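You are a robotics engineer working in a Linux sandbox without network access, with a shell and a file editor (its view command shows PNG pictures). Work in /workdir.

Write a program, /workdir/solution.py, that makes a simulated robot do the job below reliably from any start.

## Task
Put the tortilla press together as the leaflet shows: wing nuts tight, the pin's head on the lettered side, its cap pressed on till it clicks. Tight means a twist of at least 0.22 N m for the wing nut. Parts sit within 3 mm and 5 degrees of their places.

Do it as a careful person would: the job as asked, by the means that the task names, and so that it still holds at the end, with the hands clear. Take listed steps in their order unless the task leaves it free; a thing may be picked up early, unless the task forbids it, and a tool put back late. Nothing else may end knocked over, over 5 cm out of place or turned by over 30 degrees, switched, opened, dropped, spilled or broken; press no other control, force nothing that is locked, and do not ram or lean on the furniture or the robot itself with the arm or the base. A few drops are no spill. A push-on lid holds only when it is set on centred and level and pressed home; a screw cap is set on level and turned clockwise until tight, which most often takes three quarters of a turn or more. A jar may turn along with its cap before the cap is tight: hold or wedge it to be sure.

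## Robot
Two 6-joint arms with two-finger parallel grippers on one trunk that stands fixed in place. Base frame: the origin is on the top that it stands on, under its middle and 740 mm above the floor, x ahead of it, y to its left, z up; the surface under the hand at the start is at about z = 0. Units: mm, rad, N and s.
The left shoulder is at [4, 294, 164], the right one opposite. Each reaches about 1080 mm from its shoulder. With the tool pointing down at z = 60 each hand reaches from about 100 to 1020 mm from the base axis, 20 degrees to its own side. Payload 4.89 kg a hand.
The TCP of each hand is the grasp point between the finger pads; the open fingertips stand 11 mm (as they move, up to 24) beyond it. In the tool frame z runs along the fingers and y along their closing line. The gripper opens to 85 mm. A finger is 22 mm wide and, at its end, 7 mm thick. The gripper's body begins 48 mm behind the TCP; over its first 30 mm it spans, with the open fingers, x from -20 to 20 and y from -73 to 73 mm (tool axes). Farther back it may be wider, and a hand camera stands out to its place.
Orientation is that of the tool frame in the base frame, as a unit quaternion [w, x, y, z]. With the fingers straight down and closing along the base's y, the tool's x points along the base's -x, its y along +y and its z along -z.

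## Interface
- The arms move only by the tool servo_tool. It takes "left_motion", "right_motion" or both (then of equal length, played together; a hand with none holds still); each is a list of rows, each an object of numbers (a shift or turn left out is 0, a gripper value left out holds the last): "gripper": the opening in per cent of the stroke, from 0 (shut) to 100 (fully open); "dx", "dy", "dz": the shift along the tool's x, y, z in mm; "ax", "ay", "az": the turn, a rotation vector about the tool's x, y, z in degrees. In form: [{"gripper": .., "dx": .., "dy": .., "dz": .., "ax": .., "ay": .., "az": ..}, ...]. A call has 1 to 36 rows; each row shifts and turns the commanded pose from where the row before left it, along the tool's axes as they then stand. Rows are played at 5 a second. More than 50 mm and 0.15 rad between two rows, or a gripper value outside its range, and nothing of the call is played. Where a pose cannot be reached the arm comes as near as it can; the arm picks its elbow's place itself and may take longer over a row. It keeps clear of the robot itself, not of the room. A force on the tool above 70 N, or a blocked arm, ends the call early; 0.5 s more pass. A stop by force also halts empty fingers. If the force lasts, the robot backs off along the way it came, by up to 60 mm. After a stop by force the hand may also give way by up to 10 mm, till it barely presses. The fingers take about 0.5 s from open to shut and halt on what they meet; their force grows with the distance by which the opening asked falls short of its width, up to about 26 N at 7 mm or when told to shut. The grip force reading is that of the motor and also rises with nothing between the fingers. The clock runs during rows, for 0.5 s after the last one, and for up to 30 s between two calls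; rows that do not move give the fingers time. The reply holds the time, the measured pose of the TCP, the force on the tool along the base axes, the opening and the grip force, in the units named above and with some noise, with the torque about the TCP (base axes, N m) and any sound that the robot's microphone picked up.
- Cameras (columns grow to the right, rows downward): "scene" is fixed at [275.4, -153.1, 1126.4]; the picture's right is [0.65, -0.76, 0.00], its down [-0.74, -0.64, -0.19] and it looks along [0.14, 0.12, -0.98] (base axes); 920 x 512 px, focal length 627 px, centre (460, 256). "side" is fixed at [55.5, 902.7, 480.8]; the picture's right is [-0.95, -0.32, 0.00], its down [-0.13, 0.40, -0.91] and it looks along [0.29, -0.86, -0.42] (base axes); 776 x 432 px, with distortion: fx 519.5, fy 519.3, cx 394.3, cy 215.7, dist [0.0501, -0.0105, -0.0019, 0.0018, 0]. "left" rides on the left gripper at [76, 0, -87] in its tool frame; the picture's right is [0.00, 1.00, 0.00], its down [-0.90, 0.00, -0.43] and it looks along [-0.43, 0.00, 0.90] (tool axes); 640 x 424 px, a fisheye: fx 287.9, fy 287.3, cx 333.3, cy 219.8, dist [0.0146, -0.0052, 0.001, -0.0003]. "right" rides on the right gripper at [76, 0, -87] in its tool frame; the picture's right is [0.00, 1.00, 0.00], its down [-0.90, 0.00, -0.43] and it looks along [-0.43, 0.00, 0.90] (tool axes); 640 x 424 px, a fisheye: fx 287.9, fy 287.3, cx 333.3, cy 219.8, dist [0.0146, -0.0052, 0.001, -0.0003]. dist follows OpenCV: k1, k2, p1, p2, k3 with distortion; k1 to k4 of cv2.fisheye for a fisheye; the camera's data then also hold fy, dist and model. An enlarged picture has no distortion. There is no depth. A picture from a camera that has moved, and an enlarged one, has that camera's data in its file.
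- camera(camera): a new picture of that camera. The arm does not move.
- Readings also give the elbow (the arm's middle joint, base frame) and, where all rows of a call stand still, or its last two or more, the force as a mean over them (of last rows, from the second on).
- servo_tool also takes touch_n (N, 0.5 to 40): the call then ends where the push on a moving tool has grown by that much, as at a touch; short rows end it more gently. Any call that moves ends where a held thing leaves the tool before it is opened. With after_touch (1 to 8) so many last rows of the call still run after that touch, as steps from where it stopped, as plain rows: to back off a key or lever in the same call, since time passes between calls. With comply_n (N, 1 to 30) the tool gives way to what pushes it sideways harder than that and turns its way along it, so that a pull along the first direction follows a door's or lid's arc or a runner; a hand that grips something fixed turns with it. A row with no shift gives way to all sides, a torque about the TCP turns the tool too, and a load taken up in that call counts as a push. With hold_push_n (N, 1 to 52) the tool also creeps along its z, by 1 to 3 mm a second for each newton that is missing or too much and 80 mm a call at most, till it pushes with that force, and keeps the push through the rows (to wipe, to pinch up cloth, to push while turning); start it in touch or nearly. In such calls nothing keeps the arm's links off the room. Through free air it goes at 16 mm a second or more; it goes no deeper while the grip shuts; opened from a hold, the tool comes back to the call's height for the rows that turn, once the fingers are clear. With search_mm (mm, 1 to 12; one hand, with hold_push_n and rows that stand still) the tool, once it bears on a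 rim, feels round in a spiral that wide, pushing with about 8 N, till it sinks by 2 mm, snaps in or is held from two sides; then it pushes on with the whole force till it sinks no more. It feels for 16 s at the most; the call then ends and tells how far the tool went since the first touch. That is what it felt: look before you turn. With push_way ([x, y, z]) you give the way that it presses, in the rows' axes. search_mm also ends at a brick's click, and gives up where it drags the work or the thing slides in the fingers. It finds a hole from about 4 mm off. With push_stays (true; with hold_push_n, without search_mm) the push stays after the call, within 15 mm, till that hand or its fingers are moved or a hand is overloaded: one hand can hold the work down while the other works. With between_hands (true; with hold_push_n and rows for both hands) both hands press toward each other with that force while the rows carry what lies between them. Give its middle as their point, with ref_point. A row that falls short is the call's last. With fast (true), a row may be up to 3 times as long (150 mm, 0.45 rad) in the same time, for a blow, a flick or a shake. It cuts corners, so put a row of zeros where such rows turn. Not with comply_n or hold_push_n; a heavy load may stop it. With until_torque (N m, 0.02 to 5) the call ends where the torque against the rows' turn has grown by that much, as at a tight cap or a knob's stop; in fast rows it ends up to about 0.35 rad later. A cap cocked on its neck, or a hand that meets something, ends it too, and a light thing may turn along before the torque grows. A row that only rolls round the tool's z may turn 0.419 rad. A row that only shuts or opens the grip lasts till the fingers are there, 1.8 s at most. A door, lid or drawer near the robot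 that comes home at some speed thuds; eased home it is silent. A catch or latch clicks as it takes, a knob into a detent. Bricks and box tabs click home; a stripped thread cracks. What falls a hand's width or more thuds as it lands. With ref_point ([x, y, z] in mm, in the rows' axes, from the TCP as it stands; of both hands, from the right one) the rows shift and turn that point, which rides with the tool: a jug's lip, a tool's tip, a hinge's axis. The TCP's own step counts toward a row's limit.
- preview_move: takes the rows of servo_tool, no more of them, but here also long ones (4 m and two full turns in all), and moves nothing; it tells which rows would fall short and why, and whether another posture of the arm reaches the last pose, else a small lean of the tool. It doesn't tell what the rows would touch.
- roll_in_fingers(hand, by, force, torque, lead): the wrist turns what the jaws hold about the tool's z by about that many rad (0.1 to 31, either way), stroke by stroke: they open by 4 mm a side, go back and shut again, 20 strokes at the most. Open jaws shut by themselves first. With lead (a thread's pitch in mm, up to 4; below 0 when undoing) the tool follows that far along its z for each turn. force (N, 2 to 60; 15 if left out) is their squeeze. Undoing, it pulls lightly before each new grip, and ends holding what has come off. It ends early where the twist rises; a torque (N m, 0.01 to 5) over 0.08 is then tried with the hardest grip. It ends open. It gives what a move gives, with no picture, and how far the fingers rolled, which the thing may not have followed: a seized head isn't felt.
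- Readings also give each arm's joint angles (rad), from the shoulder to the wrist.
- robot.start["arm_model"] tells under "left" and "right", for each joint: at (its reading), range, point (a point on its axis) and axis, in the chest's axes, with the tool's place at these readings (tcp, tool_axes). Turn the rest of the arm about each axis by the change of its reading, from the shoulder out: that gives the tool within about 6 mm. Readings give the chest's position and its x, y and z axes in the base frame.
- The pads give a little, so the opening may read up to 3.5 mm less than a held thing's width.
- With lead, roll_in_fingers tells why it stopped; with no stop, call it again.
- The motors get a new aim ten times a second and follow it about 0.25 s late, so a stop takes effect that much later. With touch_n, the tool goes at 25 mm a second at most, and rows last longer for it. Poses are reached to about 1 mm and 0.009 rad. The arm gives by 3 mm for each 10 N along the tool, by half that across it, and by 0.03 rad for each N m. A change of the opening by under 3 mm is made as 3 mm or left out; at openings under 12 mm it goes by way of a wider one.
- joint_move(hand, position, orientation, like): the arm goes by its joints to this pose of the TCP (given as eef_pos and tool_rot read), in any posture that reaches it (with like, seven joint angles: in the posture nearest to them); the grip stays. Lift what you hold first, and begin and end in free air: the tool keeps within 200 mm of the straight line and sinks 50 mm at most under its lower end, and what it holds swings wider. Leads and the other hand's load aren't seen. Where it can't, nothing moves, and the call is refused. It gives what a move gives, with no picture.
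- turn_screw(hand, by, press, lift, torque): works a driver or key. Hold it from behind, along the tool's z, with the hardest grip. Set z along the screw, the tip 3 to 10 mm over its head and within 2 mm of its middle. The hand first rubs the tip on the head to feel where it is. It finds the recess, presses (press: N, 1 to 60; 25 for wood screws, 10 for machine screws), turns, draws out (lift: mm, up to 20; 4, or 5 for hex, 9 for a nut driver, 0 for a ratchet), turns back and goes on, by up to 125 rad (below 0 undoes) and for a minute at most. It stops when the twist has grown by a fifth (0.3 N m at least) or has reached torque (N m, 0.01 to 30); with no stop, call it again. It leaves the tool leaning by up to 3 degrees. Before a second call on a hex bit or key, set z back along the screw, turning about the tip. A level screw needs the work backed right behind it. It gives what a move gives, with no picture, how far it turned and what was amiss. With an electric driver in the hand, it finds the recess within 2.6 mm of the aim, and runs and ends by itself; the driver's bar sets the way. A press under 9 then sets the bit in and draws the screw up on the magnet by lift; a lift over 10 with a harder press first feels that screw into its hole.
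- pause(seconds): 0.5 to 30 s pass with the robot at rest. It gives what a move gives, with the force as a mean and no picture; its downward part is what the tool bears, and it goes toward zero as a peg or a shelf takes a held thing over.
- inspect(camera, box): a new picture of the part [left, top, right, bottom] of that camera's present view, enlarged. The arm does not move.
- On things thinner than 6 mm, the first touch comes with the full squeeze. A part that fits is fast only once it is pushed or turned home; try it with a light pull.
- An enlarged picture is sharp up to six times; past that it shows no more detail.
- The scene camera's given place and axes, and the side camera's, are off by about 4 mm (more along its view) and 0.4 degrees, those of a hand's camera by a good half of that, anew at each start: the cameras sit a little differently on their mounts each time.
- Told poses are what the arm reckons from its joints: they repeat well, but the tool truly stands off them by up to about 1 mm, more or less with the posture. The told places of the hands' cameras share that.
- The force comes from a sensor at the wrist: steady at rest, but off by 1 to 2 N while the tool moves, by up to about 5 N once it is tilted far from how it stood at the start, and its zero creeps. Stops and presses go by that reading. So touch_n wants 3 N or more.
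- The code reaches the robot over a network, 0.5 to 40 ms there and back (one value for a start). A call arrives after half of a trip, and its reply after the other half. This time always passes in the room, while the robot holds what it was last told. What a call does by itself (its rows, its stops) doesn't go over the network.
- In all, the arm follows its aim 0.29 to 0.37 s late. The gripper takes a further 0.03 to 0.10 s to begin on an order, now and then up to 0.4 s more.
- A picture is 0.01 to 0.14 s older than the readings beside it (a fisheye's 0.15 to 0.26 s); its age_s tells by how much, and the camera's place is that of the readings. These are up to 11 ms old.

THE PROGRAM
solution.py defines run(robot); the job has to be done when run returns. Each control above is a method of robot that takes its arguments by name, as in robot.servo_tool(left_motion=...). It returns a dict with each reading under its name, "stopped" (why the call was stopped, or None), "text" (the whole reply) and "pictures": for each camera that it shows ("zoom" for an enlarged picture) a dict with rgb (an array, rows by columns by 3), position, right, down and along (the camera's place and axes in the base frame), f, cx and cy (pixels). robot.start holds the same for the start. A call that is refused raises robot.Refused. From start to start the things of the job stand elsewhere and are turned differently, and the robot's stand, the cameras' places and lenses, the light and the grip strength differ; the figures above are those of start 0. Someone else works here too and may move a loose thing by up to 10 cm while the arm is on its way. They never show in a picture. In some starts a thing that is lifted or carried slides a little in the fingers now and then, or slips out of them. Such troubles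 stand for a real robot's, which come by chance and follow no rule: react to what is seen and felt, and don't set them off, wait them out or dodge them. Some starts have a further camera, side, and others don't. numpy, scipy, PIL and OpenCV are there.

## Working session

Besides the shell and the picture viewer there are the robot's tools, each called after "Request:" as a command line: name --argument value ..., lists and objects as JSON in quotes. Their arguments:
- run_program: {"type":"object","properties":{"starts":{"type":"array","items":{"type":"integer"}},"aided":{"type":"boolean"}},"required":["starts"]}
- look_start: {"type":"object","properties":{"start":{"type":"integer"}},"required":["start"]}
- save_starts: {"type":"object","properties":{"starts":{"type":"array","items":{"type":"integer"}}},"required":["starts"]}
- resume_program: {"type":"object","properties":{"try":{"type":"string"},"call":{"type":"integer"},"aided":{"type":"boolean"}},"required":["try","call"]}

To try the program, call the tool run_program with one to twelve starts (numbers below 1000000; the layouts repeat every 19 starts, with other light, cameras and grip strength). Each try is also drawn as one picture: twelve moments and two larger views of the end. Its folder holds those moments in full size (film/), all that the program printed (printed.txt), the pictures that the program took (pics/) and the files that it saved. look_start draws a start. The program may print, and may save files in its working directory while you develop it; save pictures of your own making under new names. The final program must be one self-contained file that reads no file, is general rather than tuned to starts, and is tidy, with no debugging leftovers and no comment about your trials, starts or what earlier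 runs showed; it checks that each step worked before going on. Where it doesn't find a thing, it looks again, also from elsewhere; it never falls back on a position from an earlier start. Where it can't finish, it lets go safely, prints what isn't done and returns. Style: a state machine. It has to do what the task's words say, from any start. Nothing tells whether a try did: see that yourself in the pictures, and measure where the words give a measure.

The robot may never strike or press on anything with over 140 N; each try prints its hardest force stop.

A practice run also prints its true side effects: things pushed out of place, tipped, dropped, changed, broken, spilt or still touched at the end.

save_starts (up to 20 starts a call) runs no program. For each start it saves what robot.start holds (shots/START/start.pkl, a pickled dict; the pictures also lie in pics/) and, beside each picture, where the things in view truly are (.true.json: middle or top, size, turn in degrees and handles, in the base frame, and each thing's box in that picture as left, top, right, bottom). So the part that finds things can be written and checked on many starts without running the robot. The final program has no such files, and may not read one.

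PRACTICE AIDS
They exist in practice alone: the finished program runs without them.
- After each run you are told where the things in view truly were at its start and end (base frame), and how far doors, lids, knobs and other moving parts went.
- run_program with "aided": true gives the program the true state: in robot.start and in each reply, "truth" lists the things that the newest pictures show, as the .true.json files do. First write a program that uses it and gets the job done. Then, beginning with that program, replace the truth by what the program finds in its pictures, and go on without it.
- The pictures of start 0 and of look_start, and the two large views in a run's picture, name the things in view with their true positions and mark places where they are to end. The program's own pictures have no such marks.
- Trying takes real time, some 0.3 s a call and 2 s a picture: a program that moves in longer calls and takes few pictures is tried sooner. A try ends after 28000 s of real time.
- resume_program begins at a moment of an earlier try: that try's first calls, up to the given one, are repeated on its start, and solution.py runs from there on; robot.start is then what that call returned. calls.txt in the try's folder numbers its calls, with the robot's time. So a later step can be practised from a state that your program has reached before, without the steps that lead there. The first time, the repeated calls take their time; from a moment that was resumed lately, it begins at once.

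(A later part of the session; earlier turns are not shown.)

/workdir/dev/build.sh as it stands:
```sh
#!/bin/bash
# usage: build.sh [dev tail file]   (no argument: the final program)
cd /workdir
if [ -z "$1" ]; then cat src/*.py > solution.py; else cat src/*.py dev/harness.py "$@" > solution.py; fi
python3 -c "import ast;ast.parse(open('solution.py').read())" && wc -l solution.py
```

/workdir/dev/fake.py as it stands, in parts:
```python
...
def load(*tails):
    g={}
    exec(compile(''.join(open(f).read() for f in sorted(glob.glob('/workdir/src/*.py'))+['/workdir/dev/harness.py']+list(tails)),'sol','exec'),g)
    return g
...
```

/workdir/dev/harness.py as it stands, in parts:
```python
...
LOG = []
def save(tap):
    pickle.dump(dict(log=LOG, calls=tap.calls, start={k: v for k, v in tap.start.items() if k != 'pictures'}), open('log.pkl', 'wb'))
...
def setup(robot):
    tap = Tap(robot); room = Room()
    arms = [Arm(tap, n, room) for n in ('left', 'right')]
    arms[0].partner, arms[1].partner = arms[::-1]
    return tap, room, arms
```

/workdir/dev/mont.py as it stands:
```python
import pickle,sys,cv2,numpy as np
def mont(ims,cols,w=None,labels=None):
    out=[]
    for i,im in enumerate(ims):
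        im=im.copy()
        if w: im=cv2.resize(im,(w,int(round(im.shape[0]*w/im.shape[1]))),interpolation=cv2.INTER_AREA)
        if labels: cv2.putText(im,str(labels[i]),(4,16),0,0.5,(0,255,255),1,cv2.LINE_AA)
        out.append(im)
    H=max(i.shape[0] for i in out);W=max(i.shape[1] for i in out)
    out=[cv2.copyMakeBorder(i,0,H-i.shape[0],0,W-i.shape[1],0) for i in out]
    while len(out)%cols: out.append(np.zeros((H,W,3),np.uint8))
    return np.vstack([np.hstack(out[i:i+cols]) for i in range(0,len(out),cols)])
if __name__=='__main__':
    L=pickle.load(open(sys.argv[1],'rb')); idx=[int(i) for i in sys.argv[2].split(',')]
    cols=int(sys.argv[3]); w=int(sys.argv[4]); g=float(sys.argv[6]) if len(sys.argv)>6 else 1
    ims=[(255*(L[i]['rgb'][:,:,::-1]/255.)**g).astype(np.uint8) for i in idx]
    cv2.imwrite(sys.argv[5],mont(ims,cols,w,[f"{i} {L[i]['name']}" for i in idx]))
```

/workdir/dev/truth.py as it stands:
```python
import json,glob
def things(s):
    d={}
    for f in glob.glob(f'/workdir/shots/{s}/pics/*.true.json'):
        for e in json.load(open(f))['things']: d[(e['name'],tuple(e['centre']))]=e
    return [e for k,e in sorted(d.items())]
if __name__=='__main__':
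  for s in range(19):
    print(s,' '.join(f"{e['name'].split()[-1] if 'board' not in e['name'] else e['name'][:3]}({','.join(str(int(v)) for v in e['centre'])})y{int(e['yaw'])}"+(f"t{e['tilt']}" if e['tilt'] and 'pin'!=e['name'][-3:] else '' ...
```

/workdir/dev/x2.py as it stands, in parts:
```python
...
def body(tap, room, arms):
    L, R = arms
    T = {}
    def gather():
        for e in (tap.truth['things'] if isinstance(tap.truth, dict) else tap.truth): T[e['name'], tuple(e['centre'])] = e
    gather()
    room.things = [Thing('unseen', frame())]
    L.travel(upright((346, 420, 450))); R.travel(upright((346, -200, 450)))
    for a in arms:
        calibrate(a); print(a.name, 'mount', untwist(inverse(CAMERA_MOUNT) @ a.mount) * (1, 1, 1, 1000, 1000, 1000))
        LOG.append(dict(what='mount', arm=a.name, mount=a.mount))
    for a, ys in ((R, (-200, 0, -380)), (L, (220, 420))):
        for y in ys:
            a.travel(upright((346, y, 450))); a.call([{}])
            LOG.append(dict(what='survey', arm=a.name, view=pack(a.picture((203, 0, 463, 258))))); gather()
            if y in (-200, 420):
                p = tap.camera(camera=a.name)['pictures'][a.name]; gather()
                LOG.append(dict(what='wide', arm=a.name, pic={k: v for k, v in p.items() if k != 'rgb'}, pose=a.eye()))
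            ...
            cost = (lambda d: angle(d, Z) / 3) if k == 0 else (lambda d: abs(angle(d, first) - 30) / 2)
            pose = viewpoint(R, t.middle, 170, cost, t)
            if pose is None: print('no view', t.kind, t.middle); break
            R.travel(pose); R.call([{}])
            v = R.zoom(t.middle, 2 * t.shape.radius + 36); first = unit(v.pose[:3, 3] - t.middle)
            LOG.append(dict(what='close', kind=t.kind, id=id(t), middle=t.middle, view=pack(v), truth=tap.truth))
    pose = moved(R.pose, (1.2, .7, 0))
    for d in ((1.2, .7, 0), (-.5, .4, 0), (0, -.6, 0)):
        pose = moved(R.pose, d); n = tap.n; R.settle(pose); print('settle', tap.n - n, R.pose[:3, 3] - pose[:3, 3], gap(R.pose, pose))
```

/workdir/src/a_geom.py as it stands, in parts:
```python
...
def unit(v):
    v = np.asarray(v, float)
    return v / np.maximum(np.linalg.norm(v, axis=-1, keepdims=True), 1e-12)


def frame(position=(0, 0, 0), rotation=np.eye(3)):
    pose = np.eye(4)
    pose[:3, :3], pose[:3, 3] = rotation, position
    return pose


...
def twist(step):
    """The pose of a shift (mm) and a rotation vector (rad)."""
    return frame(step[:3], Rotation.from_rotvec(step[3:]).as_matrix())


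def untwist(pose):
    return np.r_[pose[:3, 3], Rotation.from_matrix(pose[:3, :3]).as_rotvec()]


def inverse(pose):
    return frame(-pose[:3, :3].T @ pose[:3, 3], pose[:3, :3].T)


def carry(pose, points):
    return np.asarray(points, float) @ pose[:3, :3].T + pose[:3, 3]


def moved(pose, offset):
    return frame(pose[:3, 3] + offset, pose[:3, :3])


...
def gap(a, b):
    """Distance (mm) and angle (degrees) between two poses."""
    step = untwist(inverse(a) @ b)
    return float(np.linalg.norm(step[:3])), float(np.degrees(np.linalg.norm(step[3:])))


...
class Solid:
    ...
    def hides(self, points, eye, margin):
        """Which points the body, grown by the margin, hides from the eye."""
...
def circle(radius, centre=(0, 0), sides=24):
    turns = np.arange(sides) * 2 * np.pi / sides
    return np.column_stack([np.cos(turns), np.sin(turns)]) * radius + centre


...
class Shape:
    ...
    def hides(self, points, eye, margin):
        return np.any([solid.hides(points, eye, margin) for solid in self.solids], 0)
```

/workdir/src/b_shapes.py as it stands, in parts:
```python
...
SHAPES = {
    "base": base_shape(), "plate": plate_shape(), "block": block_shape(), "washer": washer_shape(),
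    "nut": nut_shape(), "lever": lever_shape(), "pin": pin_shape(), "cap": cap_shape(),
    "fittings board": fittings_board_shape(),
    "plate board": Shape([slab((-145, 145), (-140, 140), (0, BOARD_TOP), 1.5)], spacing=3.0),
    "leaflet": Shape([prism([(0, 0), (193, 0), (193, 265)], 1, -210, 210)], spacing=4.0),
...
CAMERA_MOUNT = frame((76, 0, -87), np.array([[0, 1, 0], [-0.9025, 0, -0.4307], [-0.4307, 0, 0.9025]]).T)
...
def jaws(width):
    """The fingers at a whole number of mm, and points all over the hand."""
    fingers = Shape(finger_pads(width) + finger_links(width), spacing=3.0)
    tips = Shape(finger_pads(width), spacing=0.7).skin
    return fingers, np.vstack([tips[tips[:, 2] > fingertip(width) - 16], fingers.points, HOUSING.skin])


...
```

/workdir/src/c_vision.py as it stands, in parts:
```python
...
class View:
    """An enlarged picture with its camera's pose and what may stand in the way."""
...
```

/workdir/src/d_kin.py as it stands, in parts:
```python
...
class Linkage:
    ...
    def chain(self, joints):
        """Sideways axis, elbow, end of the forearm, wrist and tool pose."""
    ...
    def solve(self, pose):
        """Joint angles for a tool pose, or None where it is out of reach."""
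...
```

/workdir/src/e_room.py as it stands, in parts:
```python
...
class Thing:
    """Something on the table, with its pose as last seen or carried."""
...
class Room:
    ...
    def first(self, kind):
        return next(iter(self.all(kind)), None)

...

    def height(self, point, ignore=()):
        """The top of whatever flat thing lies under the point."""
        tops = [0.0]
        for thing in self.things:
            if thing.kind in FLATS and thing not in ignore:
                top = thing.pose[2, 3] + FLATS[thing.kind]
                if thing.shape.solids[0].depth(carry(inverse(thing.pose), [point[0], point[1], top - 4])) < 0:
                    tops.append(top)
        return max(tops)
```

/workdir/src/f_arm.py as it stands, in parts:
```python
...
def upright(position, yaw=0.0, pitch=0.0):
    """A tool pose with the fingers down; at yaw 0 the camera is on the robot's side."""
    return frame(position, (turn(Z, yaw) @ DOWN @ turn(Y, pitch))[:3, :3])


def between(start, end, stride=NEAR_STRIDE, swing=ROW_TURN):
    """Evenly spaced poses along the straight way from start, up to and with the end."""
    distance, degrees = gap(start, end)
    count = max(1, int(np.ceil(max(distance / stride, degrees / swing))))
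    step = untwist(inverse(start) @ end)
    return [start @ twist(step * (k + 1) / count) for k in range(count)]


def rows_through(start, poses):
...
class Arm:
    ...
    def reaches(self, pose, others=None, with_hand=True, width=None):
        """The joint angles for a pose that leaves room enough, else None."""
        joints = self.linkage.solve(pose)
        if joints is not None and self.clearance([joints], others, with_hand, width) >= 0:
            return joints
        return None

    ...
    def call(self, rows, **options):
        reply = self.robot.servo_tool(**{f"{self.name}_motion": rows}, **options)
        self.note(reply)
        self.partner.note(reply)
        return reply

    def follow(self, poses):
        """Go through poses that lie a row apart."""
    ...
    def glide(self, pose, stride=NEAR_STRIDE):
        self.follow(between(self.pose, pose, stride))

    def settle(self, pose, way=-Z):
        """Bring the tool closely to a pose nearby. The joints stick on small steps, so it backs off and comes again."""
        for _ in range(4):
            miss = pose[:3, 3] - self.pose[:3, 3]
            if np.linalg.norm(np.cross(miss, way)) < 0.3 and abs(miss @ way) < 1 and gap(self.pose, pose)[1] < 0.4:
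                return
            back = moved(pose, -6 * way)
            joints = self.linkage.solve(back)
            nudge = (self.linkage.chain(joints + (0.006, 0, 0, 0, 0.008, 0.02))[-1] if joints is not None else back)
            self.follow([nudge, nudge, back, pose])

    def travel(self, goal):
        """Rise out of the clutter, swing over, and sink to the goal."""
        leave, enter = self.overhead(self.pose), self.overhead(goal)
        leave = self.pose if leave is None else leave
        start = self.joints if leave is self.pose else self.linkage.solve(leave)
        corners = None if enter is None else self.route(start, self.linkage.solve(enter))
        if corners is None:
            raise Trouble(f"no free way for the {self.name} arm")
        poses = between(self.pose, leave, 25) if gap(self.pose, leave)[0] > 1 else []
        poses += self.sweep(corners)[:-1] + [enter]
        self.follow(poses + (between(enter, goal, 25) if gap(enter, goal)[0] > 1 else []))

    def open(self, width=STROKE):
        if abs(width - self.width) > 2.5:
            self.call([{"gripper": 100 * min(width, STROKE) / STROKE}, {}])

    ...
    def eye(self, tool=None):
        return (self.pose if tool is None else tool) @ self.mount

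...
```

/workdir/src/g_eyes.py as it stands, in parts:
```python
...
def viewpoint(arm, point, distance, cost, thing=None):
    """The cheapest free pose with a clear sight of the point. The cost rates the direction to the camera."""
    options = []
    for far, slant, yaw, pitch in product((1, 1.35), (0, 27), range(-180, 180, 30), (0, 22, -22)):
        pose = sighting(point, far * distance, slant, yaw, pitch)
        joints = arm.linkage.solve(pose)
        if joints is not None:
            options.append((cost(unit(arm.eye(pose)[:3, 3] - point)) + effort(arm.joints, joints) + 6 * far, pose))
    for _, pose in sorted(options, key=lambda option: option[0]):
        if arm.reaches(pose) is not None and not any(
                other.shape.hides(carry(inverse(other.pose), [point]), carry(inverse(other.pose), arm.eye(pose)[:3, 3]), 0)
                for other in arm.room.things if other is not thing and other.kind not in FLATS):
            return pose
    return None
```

```bash
cd /workdir; cat >> dev/lib.py <<'E'
def runlog(d):
    D=pickle.load(open(f'/workdir/runs/{d}/log.pkl','rb')); D['dir']=d; return D
def png(d,call):
    return np.ascontiguousarray(cv2.imread(glob.glob(f'/workdir/runs/{d}/pics/{call:03d}_*.png')[0])[:,:,::-1])
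def unpack(d,v,width=85):
    bl=[(o if k else None,SHAPES[k] if k else jaws(v.get('width',width))[0],p,m) for o,k,p,m in v['blockers']]
    return View(dict(rgb=png(d,v['call']),f=v['f'],cx=v['c'][0],cy=v['c'][1]),v['pose'],bl)
def gam(rgb,g=.7): return np.ascontiguousarray((255*(rgb[:,:,::-1]/255.)**g).astype(np.uint8))
E
python3 - <<'E'
import sys; sys.path.insert(0,'/workdir/dev')
from lib import *
for d in ('007_start7','007_start9'):
    D=runlog(d); prev=None
    for n,name,kw,r in D['calls'][-13:]:
        if name!='servo_tool': continue
        T=frame()
        for row in kw['right_motion']:
            v=np.array([row.get(k,0) for k in('dx','dy','dz','ax','ay','az')],float); v[3:]=np.radians(v[3:]); T=T@twist(v)
        w,x,y,z=r['right_tool_rot']; P=frame(r['right_eef_pos'],Rotation.from_quat([x,y,z,w]).as_matrix()); q=np.delete(r['right_joint angles'],2)
        if prev is not None: print(n,(untwist(T)*(1,1,1,1e3,1e3,1e3)).round(1),(untwist(inverse(prev)@P)*(1,1,1,1e3,1e3,1e3)).round(1),((q-pq)*1e3).round())
        prev=P;pq=q
D=runlog('007_start9')
cv2.imwrite('my/a.png',mont([gam(png(D['dir'],e['view']['call'])) for e in D['log'] if e['what']=='survey']+[gam(png(D['dir'],e['pic']['call'])) for e in D['log'] if e['what']=='wide'][:1],3,600))
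ims=[]
for d in ('007_start9','007_start3','007_start7'):
    D=runlog(d); ims+=[gam(png(d,e['view']['call'])) for e in D['log'] if e['what']=='close']
cv2.imwrite('my/b.png',mont(ims,8,240))
E
```

```text
77 [-0.5  0.7  0.1  1.1 -0.3 -6.1] [-0.6  1.4  0.2 -1.   1.7 -9.9] [ -3.  -2.   2.   2.   0. -12.]
78 [ 0.1 -0.7 -0.1  2.1 -2.1  3.8] [ 0.2 -0.6 -0.4  3.3 -9.6  7.2] [  3.   6.  -9. -16.   2.  12.]
79 [-0.2 -0.1  0.3 -1.2  7.6 -3.4] [ 0.1  0.1  0.2  1.2  9.9 -7.2] [ -3.  -4.   7.  12.  -6. -12.]
80 [ 0.1 -0.6  0.  -0.  -0.  -0. ] [-0.4 -1.4  0.2 -1.   1.7 -0. ] [ 1. -3.  4.  5.  0.  2.]
81 [ 0.5  0.7 -0.2  1.  -1.7  0. ] [ 0.4  1.4  0.1 -1.   1.7 -0. ] [-1.  1.  0.  2.  0. -2.]
82 [ 0.1 -0.6 -0.3  2.  -3.5  0. ] [ 0.9 -0.8 -0.6  5.8 -5.9  0. ] [  0.   2.  -7. -12.  -3.   0.]
83 [-0.8  0.2  0.3 -3.7  2.4 -0. ] [-1.2 -0.3  0.4 -0.3  4.5  4.4] [ 0. -2.  5.  5.  0.  3.]
84 [-0.5  0.3 -0.  -0.   0.  -0. ] [-0.6  0.8 -0.1 -4.9 -7.5  0. ] [ 1.  0. -2. -3.  7.  2.]
85 [ 0.1 -0.5  0.1  4.9  7.5 -0. ] [ 0.4 -0.2 -0.   2.2  8.2 -0. ] [-3. -1.  5.  8. -7. -2.]
86 [-0.4 -0.2  0.1  2.7 -0.7  0. ] [-0.  -0.1 -0.1  8.2 -2.2  0. ] [ -4.   0.  -5. -10.  -5.  -3.]
87 [-0.3 -0.2  0.2 -5.5  1.4 -0. ] [-0.5 -1.1  0.7 -7.5  4.9 -0. ] [ 6. -2.  9. 16.  5.  5.]
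76 [0.7 1.2 0.  0.  0.  0. ] [ 1.   1.4 -0.4 -0.   0.   2.8] [ 3.  5. -5.  0.  0.  7.]
77 [-1.3  0.   0.3  1.2 -1.8 -3.6] [ -1.5  -0.5  -0.    1.4 -12.7   0. ] [ 4.  0.  0.  0. 12.  5.]
78 [ 0.2  0.5  0.3 -0.2 10.9 -3.6] [ 0.2  1.3  0.7  4.2 18.4 -2.9] [-12.   2.  -1.  -4. -17. -17.]
79 [-0.  -0.8 -0.4 -4.4 -7.5 -0.8] [  0.   -1.2  -0.1 -12.7 -12.7  -0. ] [ 8. -5.  6. 14. 12.  9.]
80 [ 0.4 -0.5 -0.  -0.   0.   0. ] [ 0.5 -0.7 -0.7  5.6  8.5  0. ] [-3. -4. -1. -8. -7. -4.]
81 [-0.1  0.2  0.7 -5.6 -8.5 -0. ] [ -0.7   0.4   0.9 -11.3 -14.2  -2.9] [ 9.  2.  7. 19. 12.  7.]
82 [ 0.6 -0.2 -0.2  5.6  5.7  2.8] [ 1.3  0.2 -0.5  5.6  5.7  2.8] [-2.  2. -4. -9. -5.  0.]
83 [-0.7 -0.4  0.3 -0.   0.   0. ] [-1.1 -1.2  0.8  0.   0.   0. ] [-4. -4.  4.  4.  0. -3.]
84 [-0.6 -0.  -0.  -0.  -0.   0. ] [-0.8  0.8  0.   4.2  7.1  0. ] [-8.  0. -2. -7. -7. -9.]
85 [ 0.2 -0.8  0.  -4.2 -7.1 -0. ] [  0.5  -0.7   0.   -1.4 -12.7  -0. ] [12.  4. -2.  1. 12. 12.]
86 [-0.3 -0.1  0.  -2.8  5.7  0. ] [-0.2 -0.2 -0.1 -7.1  7.1  0. ] [-5. -7.  7.  7. -7. -5.]Traceback (most recent call last):
  File "<stdin>", line 14, in <module>
  File "/workdir/dev/lib.py", line 29, in png
    return np.ascontiguousarray(cv2.imread(glob.glob(f'/workdir/runs/{d}/pics/{call:03d}_*.png')[0])[:,:,::-1])
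                                           ~~~~~~~~~~~~~~~~~~~~~~~~~~~~~~~~~~~~~~~~~~~~~~~~~~~~~^^^
IndexError: list index out of range
```

View /workdir/my/a.png

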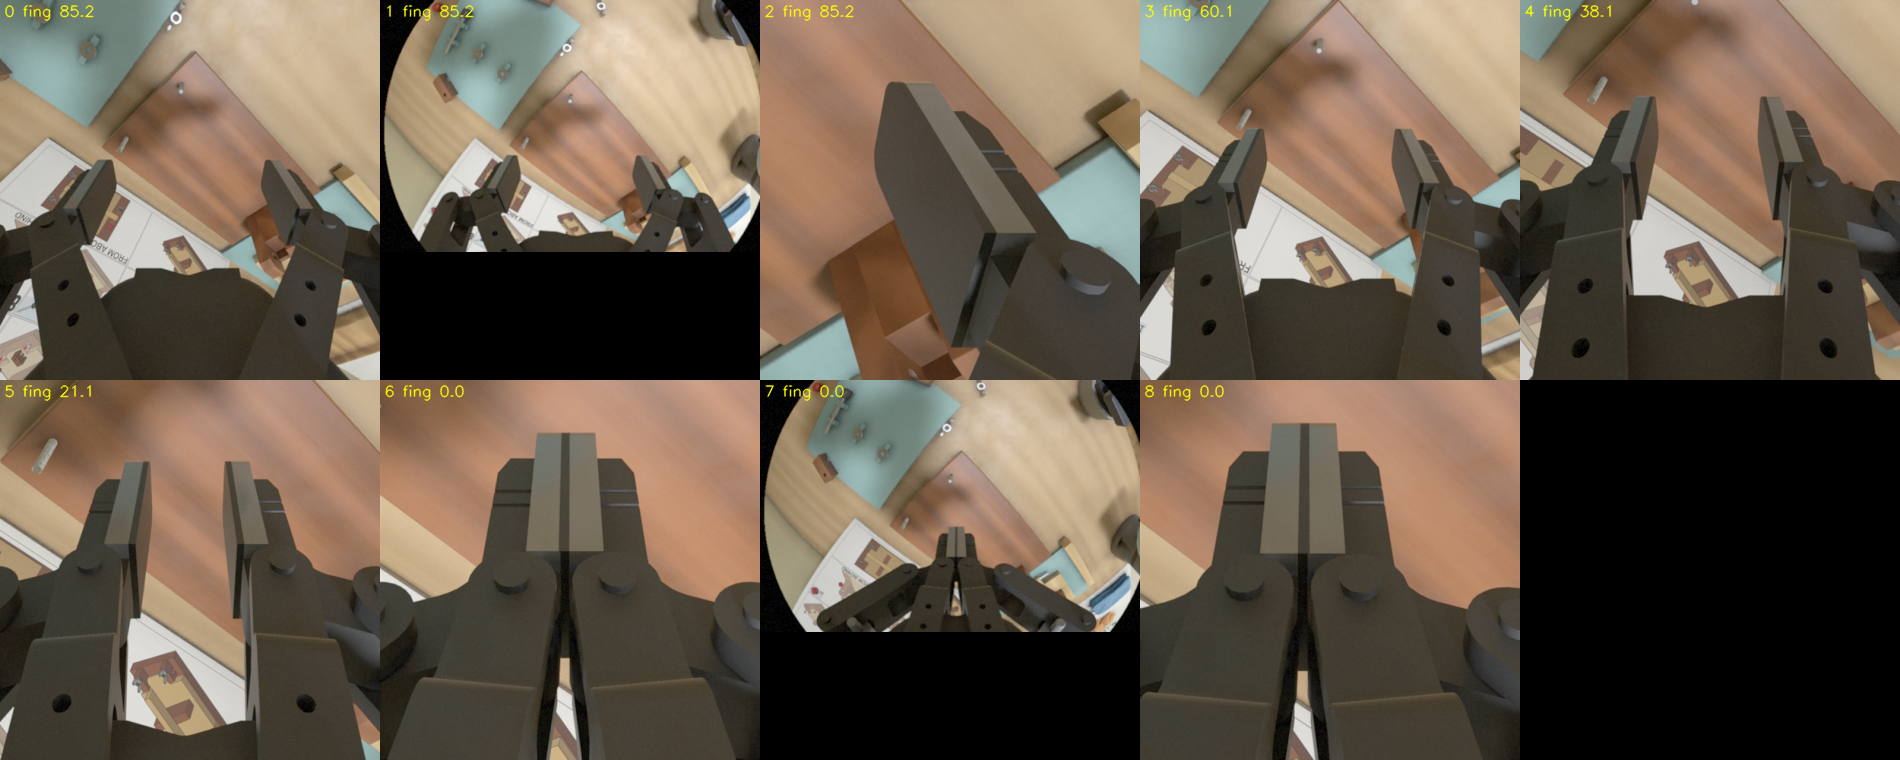

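View /workdir/my/b.png

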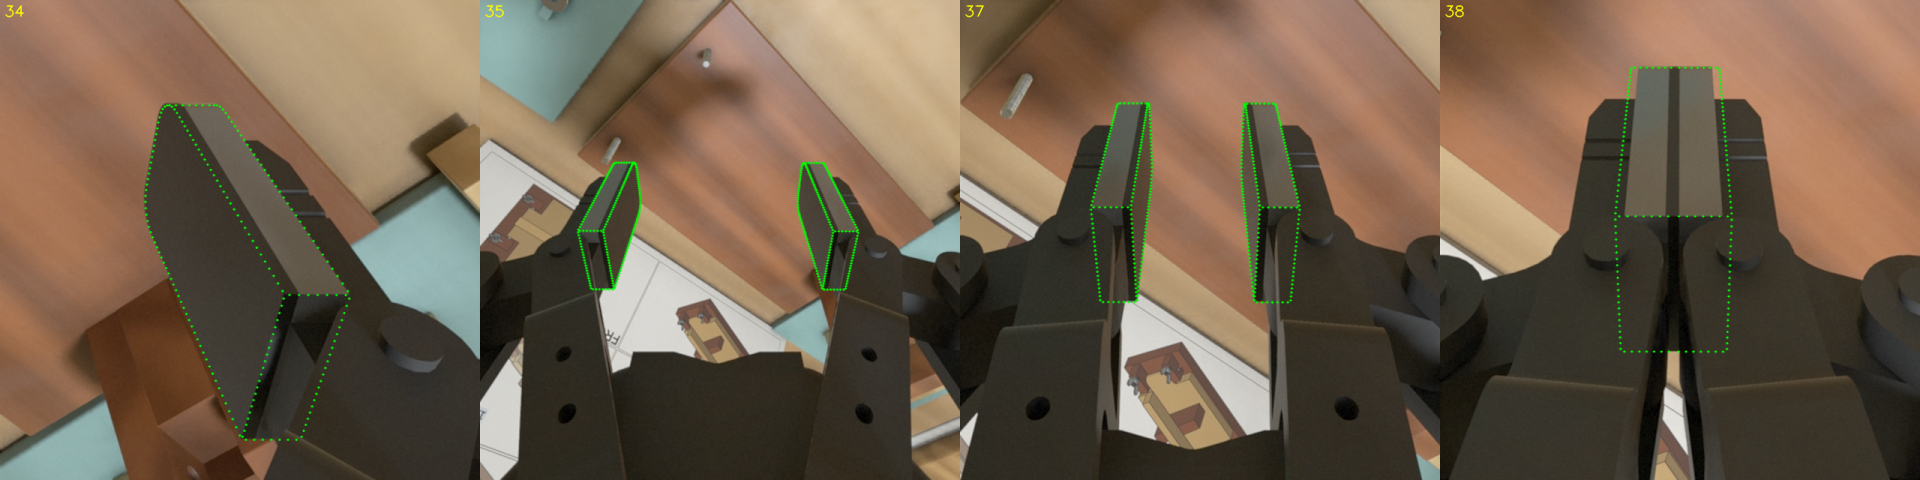

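```bash
cd /workdir; ls runs/007_start9 runs/007_start9/pics | head -40 | tr '\n' ' '; ls runs/007_start9/pics | wc -l; sed -n 1,24p runs/007_start9/calls.txt | tr '\n' ';'; python3 - <<'E'
import sys; sys.path.insert(0,'/workdir/dev')
from lib import *
D=runlog('007_start9'); print([(e['view']['call']) for e in D['log'] if 'view' in e])
print(D['calls'][-1][3]['text'])
E
```

```text
runs/007_start9: calls.txt film film.png log.pkl pics printed.txt solution.py  runs/007_start9/pics: 000_left.json 000_left.png 000_right.json 000_right.png 000_scene.json 000_scene.png 000_side.json 000_side.png 006_zoom.json 006_zoom.png 009_zoom.json 009_zoom.png 010_zoom.json 010_zoom.png 014_zoom.json 014_zoom.png 017_zoom.json 017_zoom.png 018_zoom.json 018_zoom.png 022_zoom.json 022_zoom.png 023_right.json 023_right.png 026_zoom.json 026_zoom.png 030_zoom.json 030_zoom.png 033_zoom.json 033_zoom.png 62
1 4.2 s servo_tool;2 7.1 s servo_tool;3 8.6 s servo_tool;4 9.4 s servo_tool;5 9.5 s inspect;6 11.0 s servo_tool;7 11.9 s servo_tool;8 11.9 s inspect;9 12.0 s inspect;10 13.8 s servo_tool;11 14.7 s servo_tool;12 14.7 s inspect;13 16.2 s servo_tool;14 17.1 s servo_tool;15 17.1 s inspect;16 17.2 s inspect;17 18.5 s servo_tool;18 19.4 s servo_tool;19 19.5 s inspect;20 19.5 s camera;21 21.4 s servo_tool;22 22.3 s servo_tool;23 22.4 s inspect;24 25.3 s servo_tool;[19, 23, 26, 29, 32, 36, 39, 42, 45, 48, 51, 54, 57, 60, 63, 66, 69, 72, 75]
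t: 86.7
left_eef_pos: [345.6, 420.2, 449.7]
left_tool_rot: [0.001, 0.0, 1.0, 0.002]
left_wrist_force: [-0.1, 0.1, 0.4]
left_wrist_torque: [-0.01, 0.0, -0.01]
left_width: 85.1
left_gripper_force: 0.0
left_joint angles: [-0.487, -0.51, 0.0, 1.67, 1.162, 1.573, -0.489]
left_elbow: [-120.2, 317.1, 534.8]
right_eef_pos: [347.2, -279.3, 82.5]
right_tool_rot: [0.003, 0.706, 0.708, 0.004]
right_wrist_force: [0.2, -0.1, 0.7]
right_wrist_torque: [0.02, 0.05, 0.0]
right_width: 85.1
right_gripper_force: 0.1
right_joint angles: [0.023, -0.272, 0.0, 2.534, 2.272, 1.569, 1.59]
right_elbow: [-55.1, -416.0, 572.9]
right joints allow a turn about the tool's z of: [1.396, -4.538]
chest position: [-0.3, -0.1, 163.9]
chest axes: [[1.0, 0.0, 0.0], [0.0, 1.0, 0.0], [0.0, 0.0, 1.0]]
```

```bash
cd /workdir; python3 - <<'E'
p='/workdir/dev/lib.py'; s=open(p).read()
s=s.replace("""    return np.ascontiguousarray(cv2.imread(glob.glob(f'/workdir/runs/{d}/pics/{call:03d}_*.png')[0])[:,:,::-1])""",
"""    return np.ascontiguousarray(cv2.imread(pngs(d)[call])[:,:,::-1])
@lru_cache(None)
def pngs(d):
    fs=sorted((f for f in glob.glob(f'/workdir/runs/{d}/pics/*.png') if not os.path.basename(f).startswith('000')),key=lambda f:int(os.path.basename(f).split('_')[0]))
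    cs=[c[0] for c in runlog(d)['calls'] if c[1] in('inspect','camera')]
    return dict(zip(cs[::-1],fs[::-1]))""")
open(p,'w').write(s)
E
python3 - <<'E'
import sys; sys.path.insert(0,'/workdir/dev')
from lib import *
D=runlog('007_start9')
cv2.imwrite('my/a.png',mont([gam(png(D['dir'],e['view']['call'])) for e in D['log'] if e['what']=='survey']+[gam(png(D['dir'],e['pic']['call'])) for e in D['log'] if e['what']=='wide'][:1],3,560))
ims=[]
for d in ('007_start9','007_start3','007_start7'):
    D=runlog(d); ims+=[gam(png(d,e['view']['call'])) for e in D['log'] if e['what']=='close']
cv2.imwrite('my/b.png',mont(ims,8,220)); print('ok')
E
cat > dev/x3.py <<'E'
def run(robot):
    tap, room, arms = setup(robot)
    try: body(tap, room, arms)
    except Exception: traceback.print_exc()
    save(tap)
def body(tap, room, arms):
    L, R = arms
    room.things = [Thing('unseen', frame())]
    L.travel(upright((346, 420, 450))); R.travel(upright((346, -200, 450))); room.things = []
    R.travel(upright((340, -80, 170), 90))
    P0 = upright((340, -80, 170), 90)
    def err(): return untwist(inverse(P0) @ R.pose) * (1, 1, 1, 1e3, 1e3, 1e3)
    def go(poses, name, n=5, **kw):
        E = []
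        for k in range(n):
            R.call(rows_through(P0, poses), **kw); E.append(err())
        print(name, 'mean', np.mean(E, 0).round(1), 'sd', np.std(E, 0).round(1))
        LOG.append((name, E))
    q = R.linkage.solve(P0); up = lambda h: moved(P0, h * Z)
    def nud(d, h): return R.linkage.chain(R.linkage.solve(up(h)) + d)[-1]
    go([P0], 'still')
    go([up(6), up(6), P0, P0], 'up6')
    go([up(20), up(20), up(10), P0, P0], 'up20')
    go([up(20), up(20)] + [up(h) for h in (12, 8, 5, 3, 2, 1, .5, 0, 0)], 'up20 slow')
    n1 = nud((.006, 0, 0, 0, .008, .02), 6)
    go([n1, n1, up(6), P0, P0], 'nudge')
    go([P0], 'still')
    n2 = nud((.02, 0, 0, .03, .03, .05), 12)
    go([n2, n2, up(12), up(6), P0, P0], 'big nudge')
    go([n2, n2] + between(n2, P0, 2.5) + [P0], 'big nudge slow')
    go([P0] * 5, 'still long')
    sh = [nud(np.array((.01, .01, -.01, .02, .02, .03)) * a, 0) for a in (1, -.8, .6, -.45, .3, -.2, .1)]
    go([p for p in sh for _ in (0, 1)] + [P0, P0], 'shake')
    for d in (X, -X, Y, -Y):
        go([moved(P0, 8 * d), moved(P0, 8 * d), P0, P0], 'side %s' % d, 3)
E
dev/build.sh dev/x3.py
```

```text
ok
1064 solution.py
```

Request:
run_program --starts '[9]' --aided true

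```text
start 9: the program ran to its end; ended at 127 s after 65 calls; force stops 0; side effects: none; picture: runs/008_start9/film.png
truly, at the start (base frame, mm): press base middle [319.0, -56.0, 56.0], turned -85.0 degrees; top plate middle [389.0, 317.0, 38.0], turned 58.0 degrees; press lever middle [172.0, 258.0, 19.0], turned -114.0 degrees; lever pin middle [339.0, -405.0, 21.0], turned -90.0 degrees; bearing block middle [422.0, -463.0, 19.0], turned 84.0 degrees; washer middle [348.0, -280.0, 19.0], turned 0.0 degrees; bearing block middle [482.0, -380.0, 12.0], turned 66.0 degrees; washer middle [348.0, -340.0, 19.0], turned 0.0 degrees; pin cap middle [254.0, -321.0, 19.0], turned -105.0 degrees; wing nut middle [347.0, -477.0, 6.0], turned 133.0 degrees; wing nut middle [405.0, -354.0, 20.0], turned -2.0 degrees; press leaflet middle [573.0, -50.0, 133.0], turned -90.0 degrees; fittings board middle [328.0, -340.0, 11.0], turned -90.0 degrees
truly, at the end (base frame, mm): press base middle [319.0, -56.0, 56.0], turned -85.0 degrees; top plate middle [389.0, 317.0, 38.0], turned 58.0 degrees; press lever middle [172.0, 258.0, 19.0], turned -114.0 degrees; lever pin middle [339.0, -405.0, 21.0], turned -90.0 degrees; bearing block middle [422.0, -463.0, 19.0], turned 84.0 degrees; washer middle [348.0, -280.0, 19.0], turned 0.0 degrees; bearing block middle [482.0, -380.0, 12.0], turned 66.0 degrees; washer middle [348.0, -340.0, 19.0], turned 0.0 degrees; pin cap middle [254.0, -321.0, 19.0], turned -105.0 degrees; wing nut middle [347.0, -477.0, 6.0], turned 133.0 degrees; wing nut middle [405.0, -354.0, 20.0], turned -2.0 degrees; press leaflet middle [573.0, -50.0, 133.0], turned -90.0 degrees; fittings board middle [328.0, -340.0,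 11.0], turned -90.0 degrees; plate board middle [338.0, 275.0, 5.0], turned -90.0 degrees
still mean [-0.5 -0.7 -0.2  2.8  2.8  1.4] sd [0. 0. 0. 0. 0. 0.]
up6 mean [-0.4 -0.5 -0.2  2.8  2.8  1.4] sd [0.  0.  0.2 0.  0.  0. ]
up20 mean [-0.4 -0.5 -0.1  2.8  2.8  1.4] sd [0.1 0.2 0.1 0.  0.  0. ]
up20 slow mean [-0.4 -0.5 -0.1  2.8  2.8  1.4] sd [0.  0.  0.1 0.  0.  0. ]
nudge mean [-0.4 -0.4 -0.2  2.3 -1.1  0.6] sd [0.2 0.2 0.2 1.9 3.7 0.7]
still mean [-0.8 -0.9 -0.  -0.  -5.7 -0. ] sd [0. 0. 0. 0. 0. 0.]
big nudge mean [-0.5 -0.7 -0.2 -1.1 -0.6  2.3] sd [0.1 0.1 0.3 1.6 0.7 2.3]
big nudge slow mean [-0.5 -1.1  0.7  0.3  0.3 -0. ] sd [0.1 0.2 0.3 2.1 2.7 3.6]
still long mean [-0.2 -0.9  1.   1.4 -1.4 -2.8] sd [0. 0. 0. 0. 0. 0.]
shake mean [-1.1 -0.9  0.6  1.7  2.3  0. ] sd [0.4 0.4 0.4 1.6 2.3 1.8]
side [1. 0. 0.] mean [-1.1 -0.7  0.4  0.9  1.9 -0. ] sd [0.2 0.1 0.2 0.7 0.7 0. ]
side [-1. -0. -0.] mean [-0.8 -0.6  0.8  0.   2.8  2.8] sd [0.2 0.1 0.1 0.  0.  0. ]
side [0. 1. 0.] mean [-1.1 -0.5  0.9  0.   0.9 -0. ] sd [0.3 0.  0.  0.  1.3 0. ]
side [-0. -1. -0.] mean [-0.9 -0.6  0.9  0.   2.8 -0. ] sd [0.3 0.3 0.  0.  0.  0. ]
```

View /workdir/my/a.png

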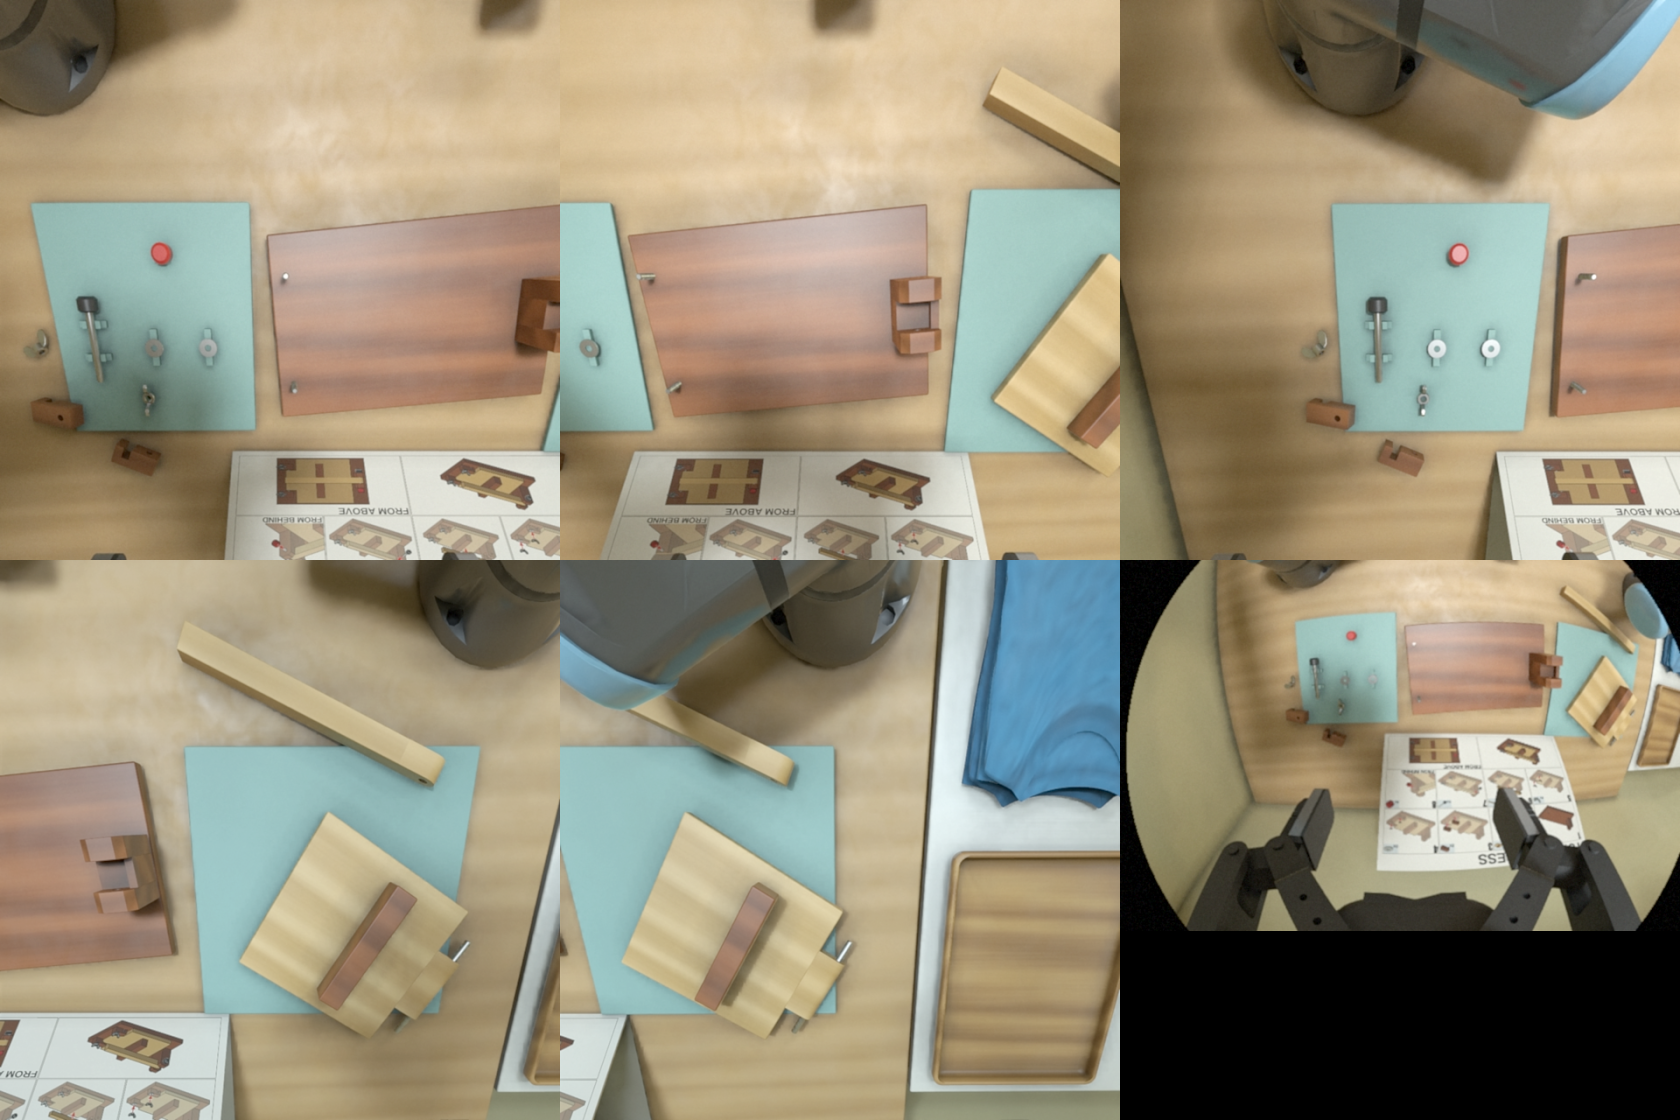

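View /workdir/my/b.png

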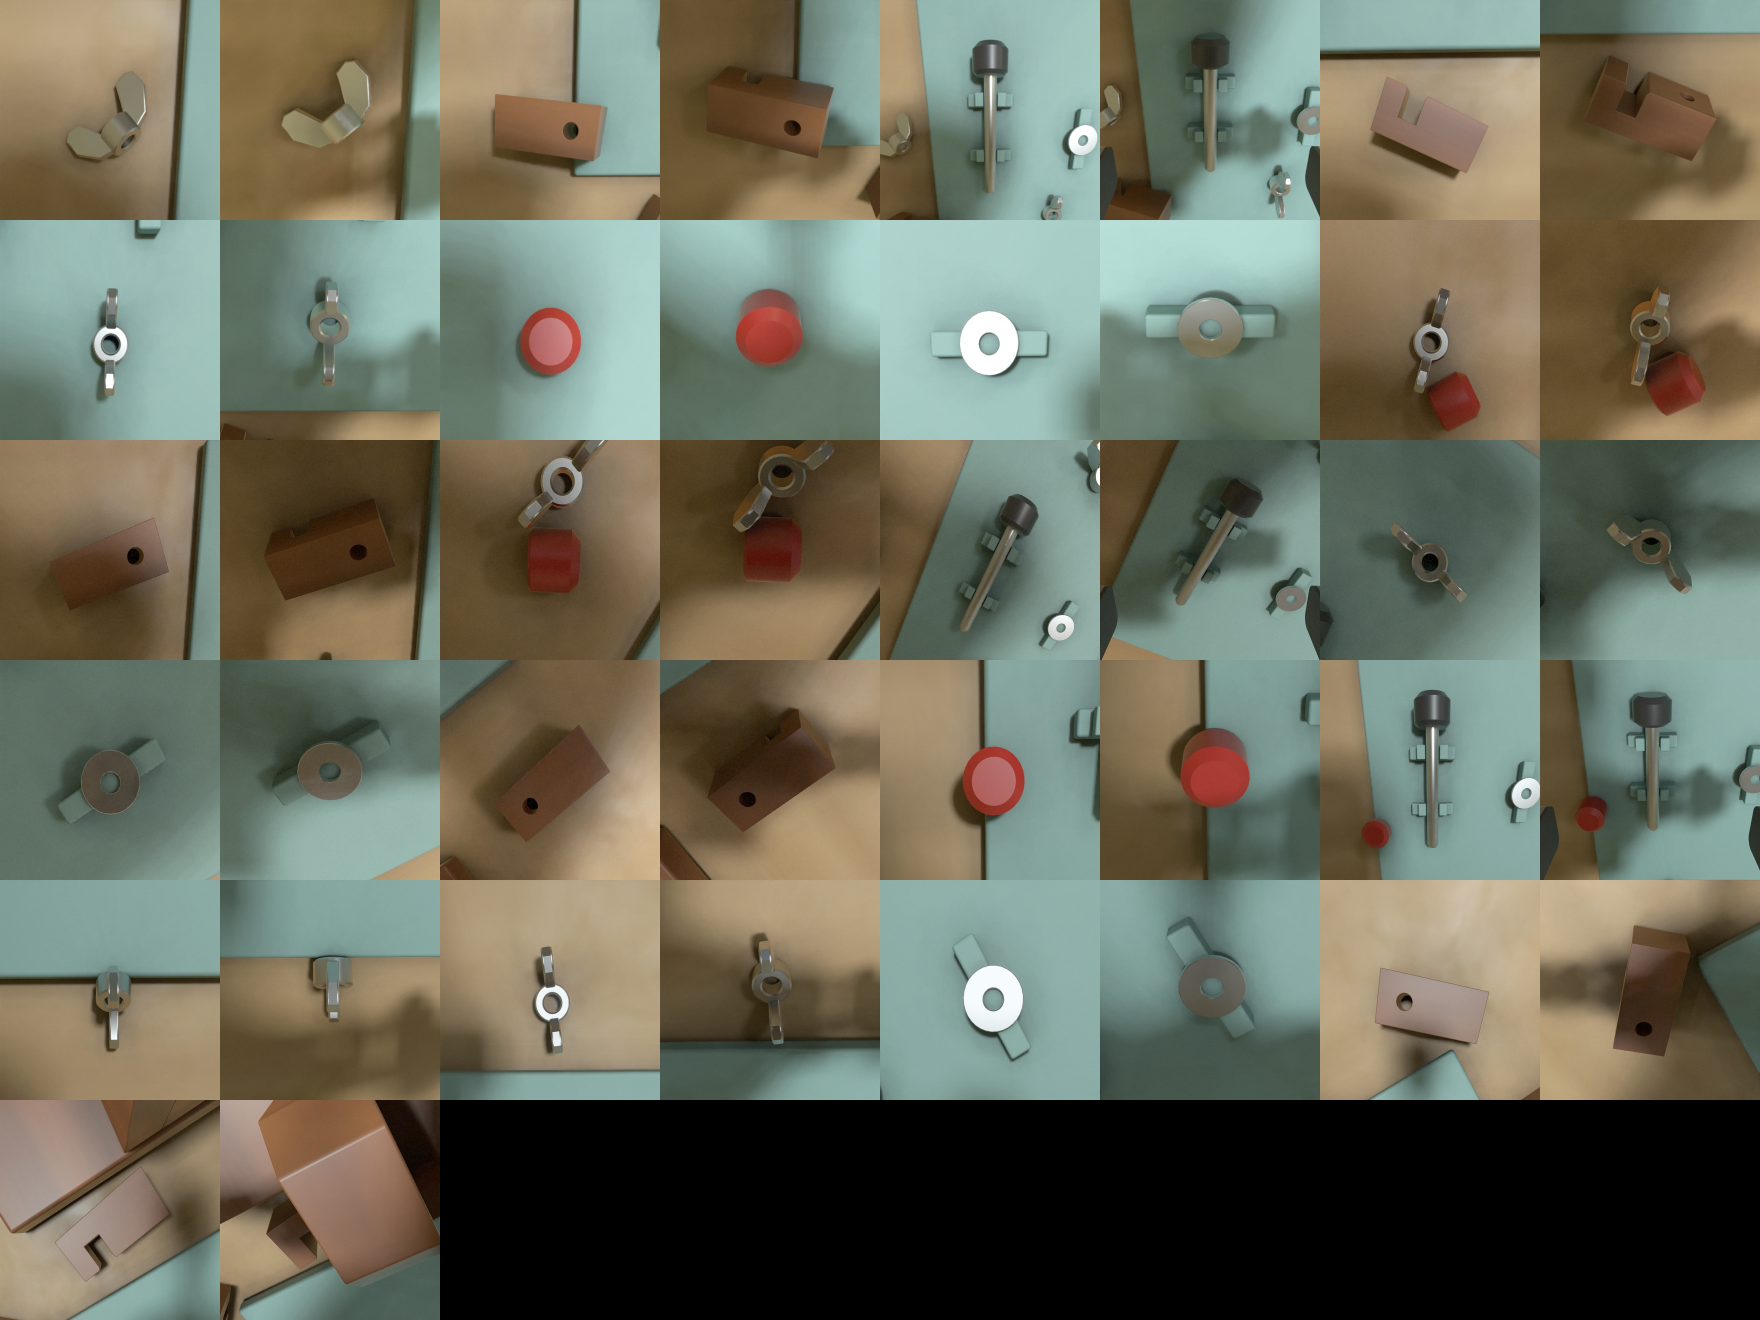

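```bash
cd /workdir; python3 - <<'E'
p='/workdir/src/f_arm.py'; s=open(p).read()
a=s.index("    def settle("); b=s.index("    def travel(")
s=s[:a]+'''    def settle(self, pose, spot=(0, 0, 0), way=-Z):
        """Bring a spot of the tool closely in line with where the pose has it, coming along the way.

        The joints stick on small steps, so each correction backs off first.
        """
        distance, degrees = gap(self.pose, pose)
        if distance > 2 or degrees > 0.7:
            self.glide(pose)
        for _ in range(4):
            miss = carry(pose, spot) - carry(self.pose, spot)
            across = miss - (miss @ way) * way
            if np.linalg.norm(across) < 0.3:
                return
            aside = moved(self.pose, -3 * unit(across) - 4 * way)
            self.follow([aside, aside, moved(self.pose, miss - 3 * way), moved(self.pose, miss)])

'''+s[b:]
open(p,'w').write(s)
p='/workdir/src/g_eyes.py'; s=open(p).read()
a=s.index("        if arm.reaches(pose) is not None and not any(")
s=s[:a]+'''        if arm.reaches(pose) is not None and not arm.room.hides(spots, arm.eye(pose)[:3, 3], thing):
            return pose
    return None
'''
s=s.replace("    options = []\n    for far,","    options, spots = [], point + np.column_stack([circle(9, sides=4), np.full(4, 6)])\n    for far,")
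open(p,'w').write(s)
p='/workdir/src/e_room.py'; s=open(p).read()
s=s.replace('''    def height(self''','''    def hides(self, points, eye, skip=None):
        """Whether a large thing stands between the eye and any of the points."""
        return any(thing.shape.hides(carry(inverse(thing.pose), points), carry(inverse(thing.pose), eye), 0).any()
                   for thing in self.things if thing is not skip and thing.shape.radius > 100)

    def height(self''')
open(p,'w').write(s)
p='/workdir/dev/x2.py'; s=open(p).read()
s=s.replace("print(a.name, 'mount', untwist(inverse(CAMERA_MOUNT) @ a.mount) * (1, 1, 1, 1000, 1000, 1000))","")
s=s.replace("R.settle(pose); print('settle', tap.n - n, R.pose[:3, 3] - pose[:3, 3], gap(R.pose, pose))","R.settle(pose); print(tap.n - n, R.pose[:3, 3] - pose[:3, 3], end=' ')")
open(p,'w').write(s)
E
cd dev; python3 fake.py x2.py 7,2,5,6,8,10 2>&1 | cut -c1-150; ./build.sh dev/x2.py
```

```text
1 [-0. -0.  0.] 1 [0. 0. 0.] 1 [ 0. -0.  0.] start 7 sim 62 cpu 0.9
1 [-0.  0.  0.] 1 [ 0. -0.  0.] 1 [0. 0. 0.] start 2 sim 59 cpu 0.8
1 [-0. -0.  0.] 1 [-0.  0.  0.] 1 [-0.  0.  0.] start 5 sim 58 cpu 0.8
1 [-0. -0.  0.] 1 [0. 0. 0.] 1 [-0.  0.  0.] start 6 sim 56 cpu 0.8
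1 [-0. -0.  0.] 1 [-0.  0. -0.] 1 [0. 0. 0.] start 8 sim 64 cpu 0.8
1 [-0.  0.  0.] 1 [-0.  0. -0.] 1 [0. 0. 0.] start 10 sim 56 cpu 0.8
1077 solution.py
```

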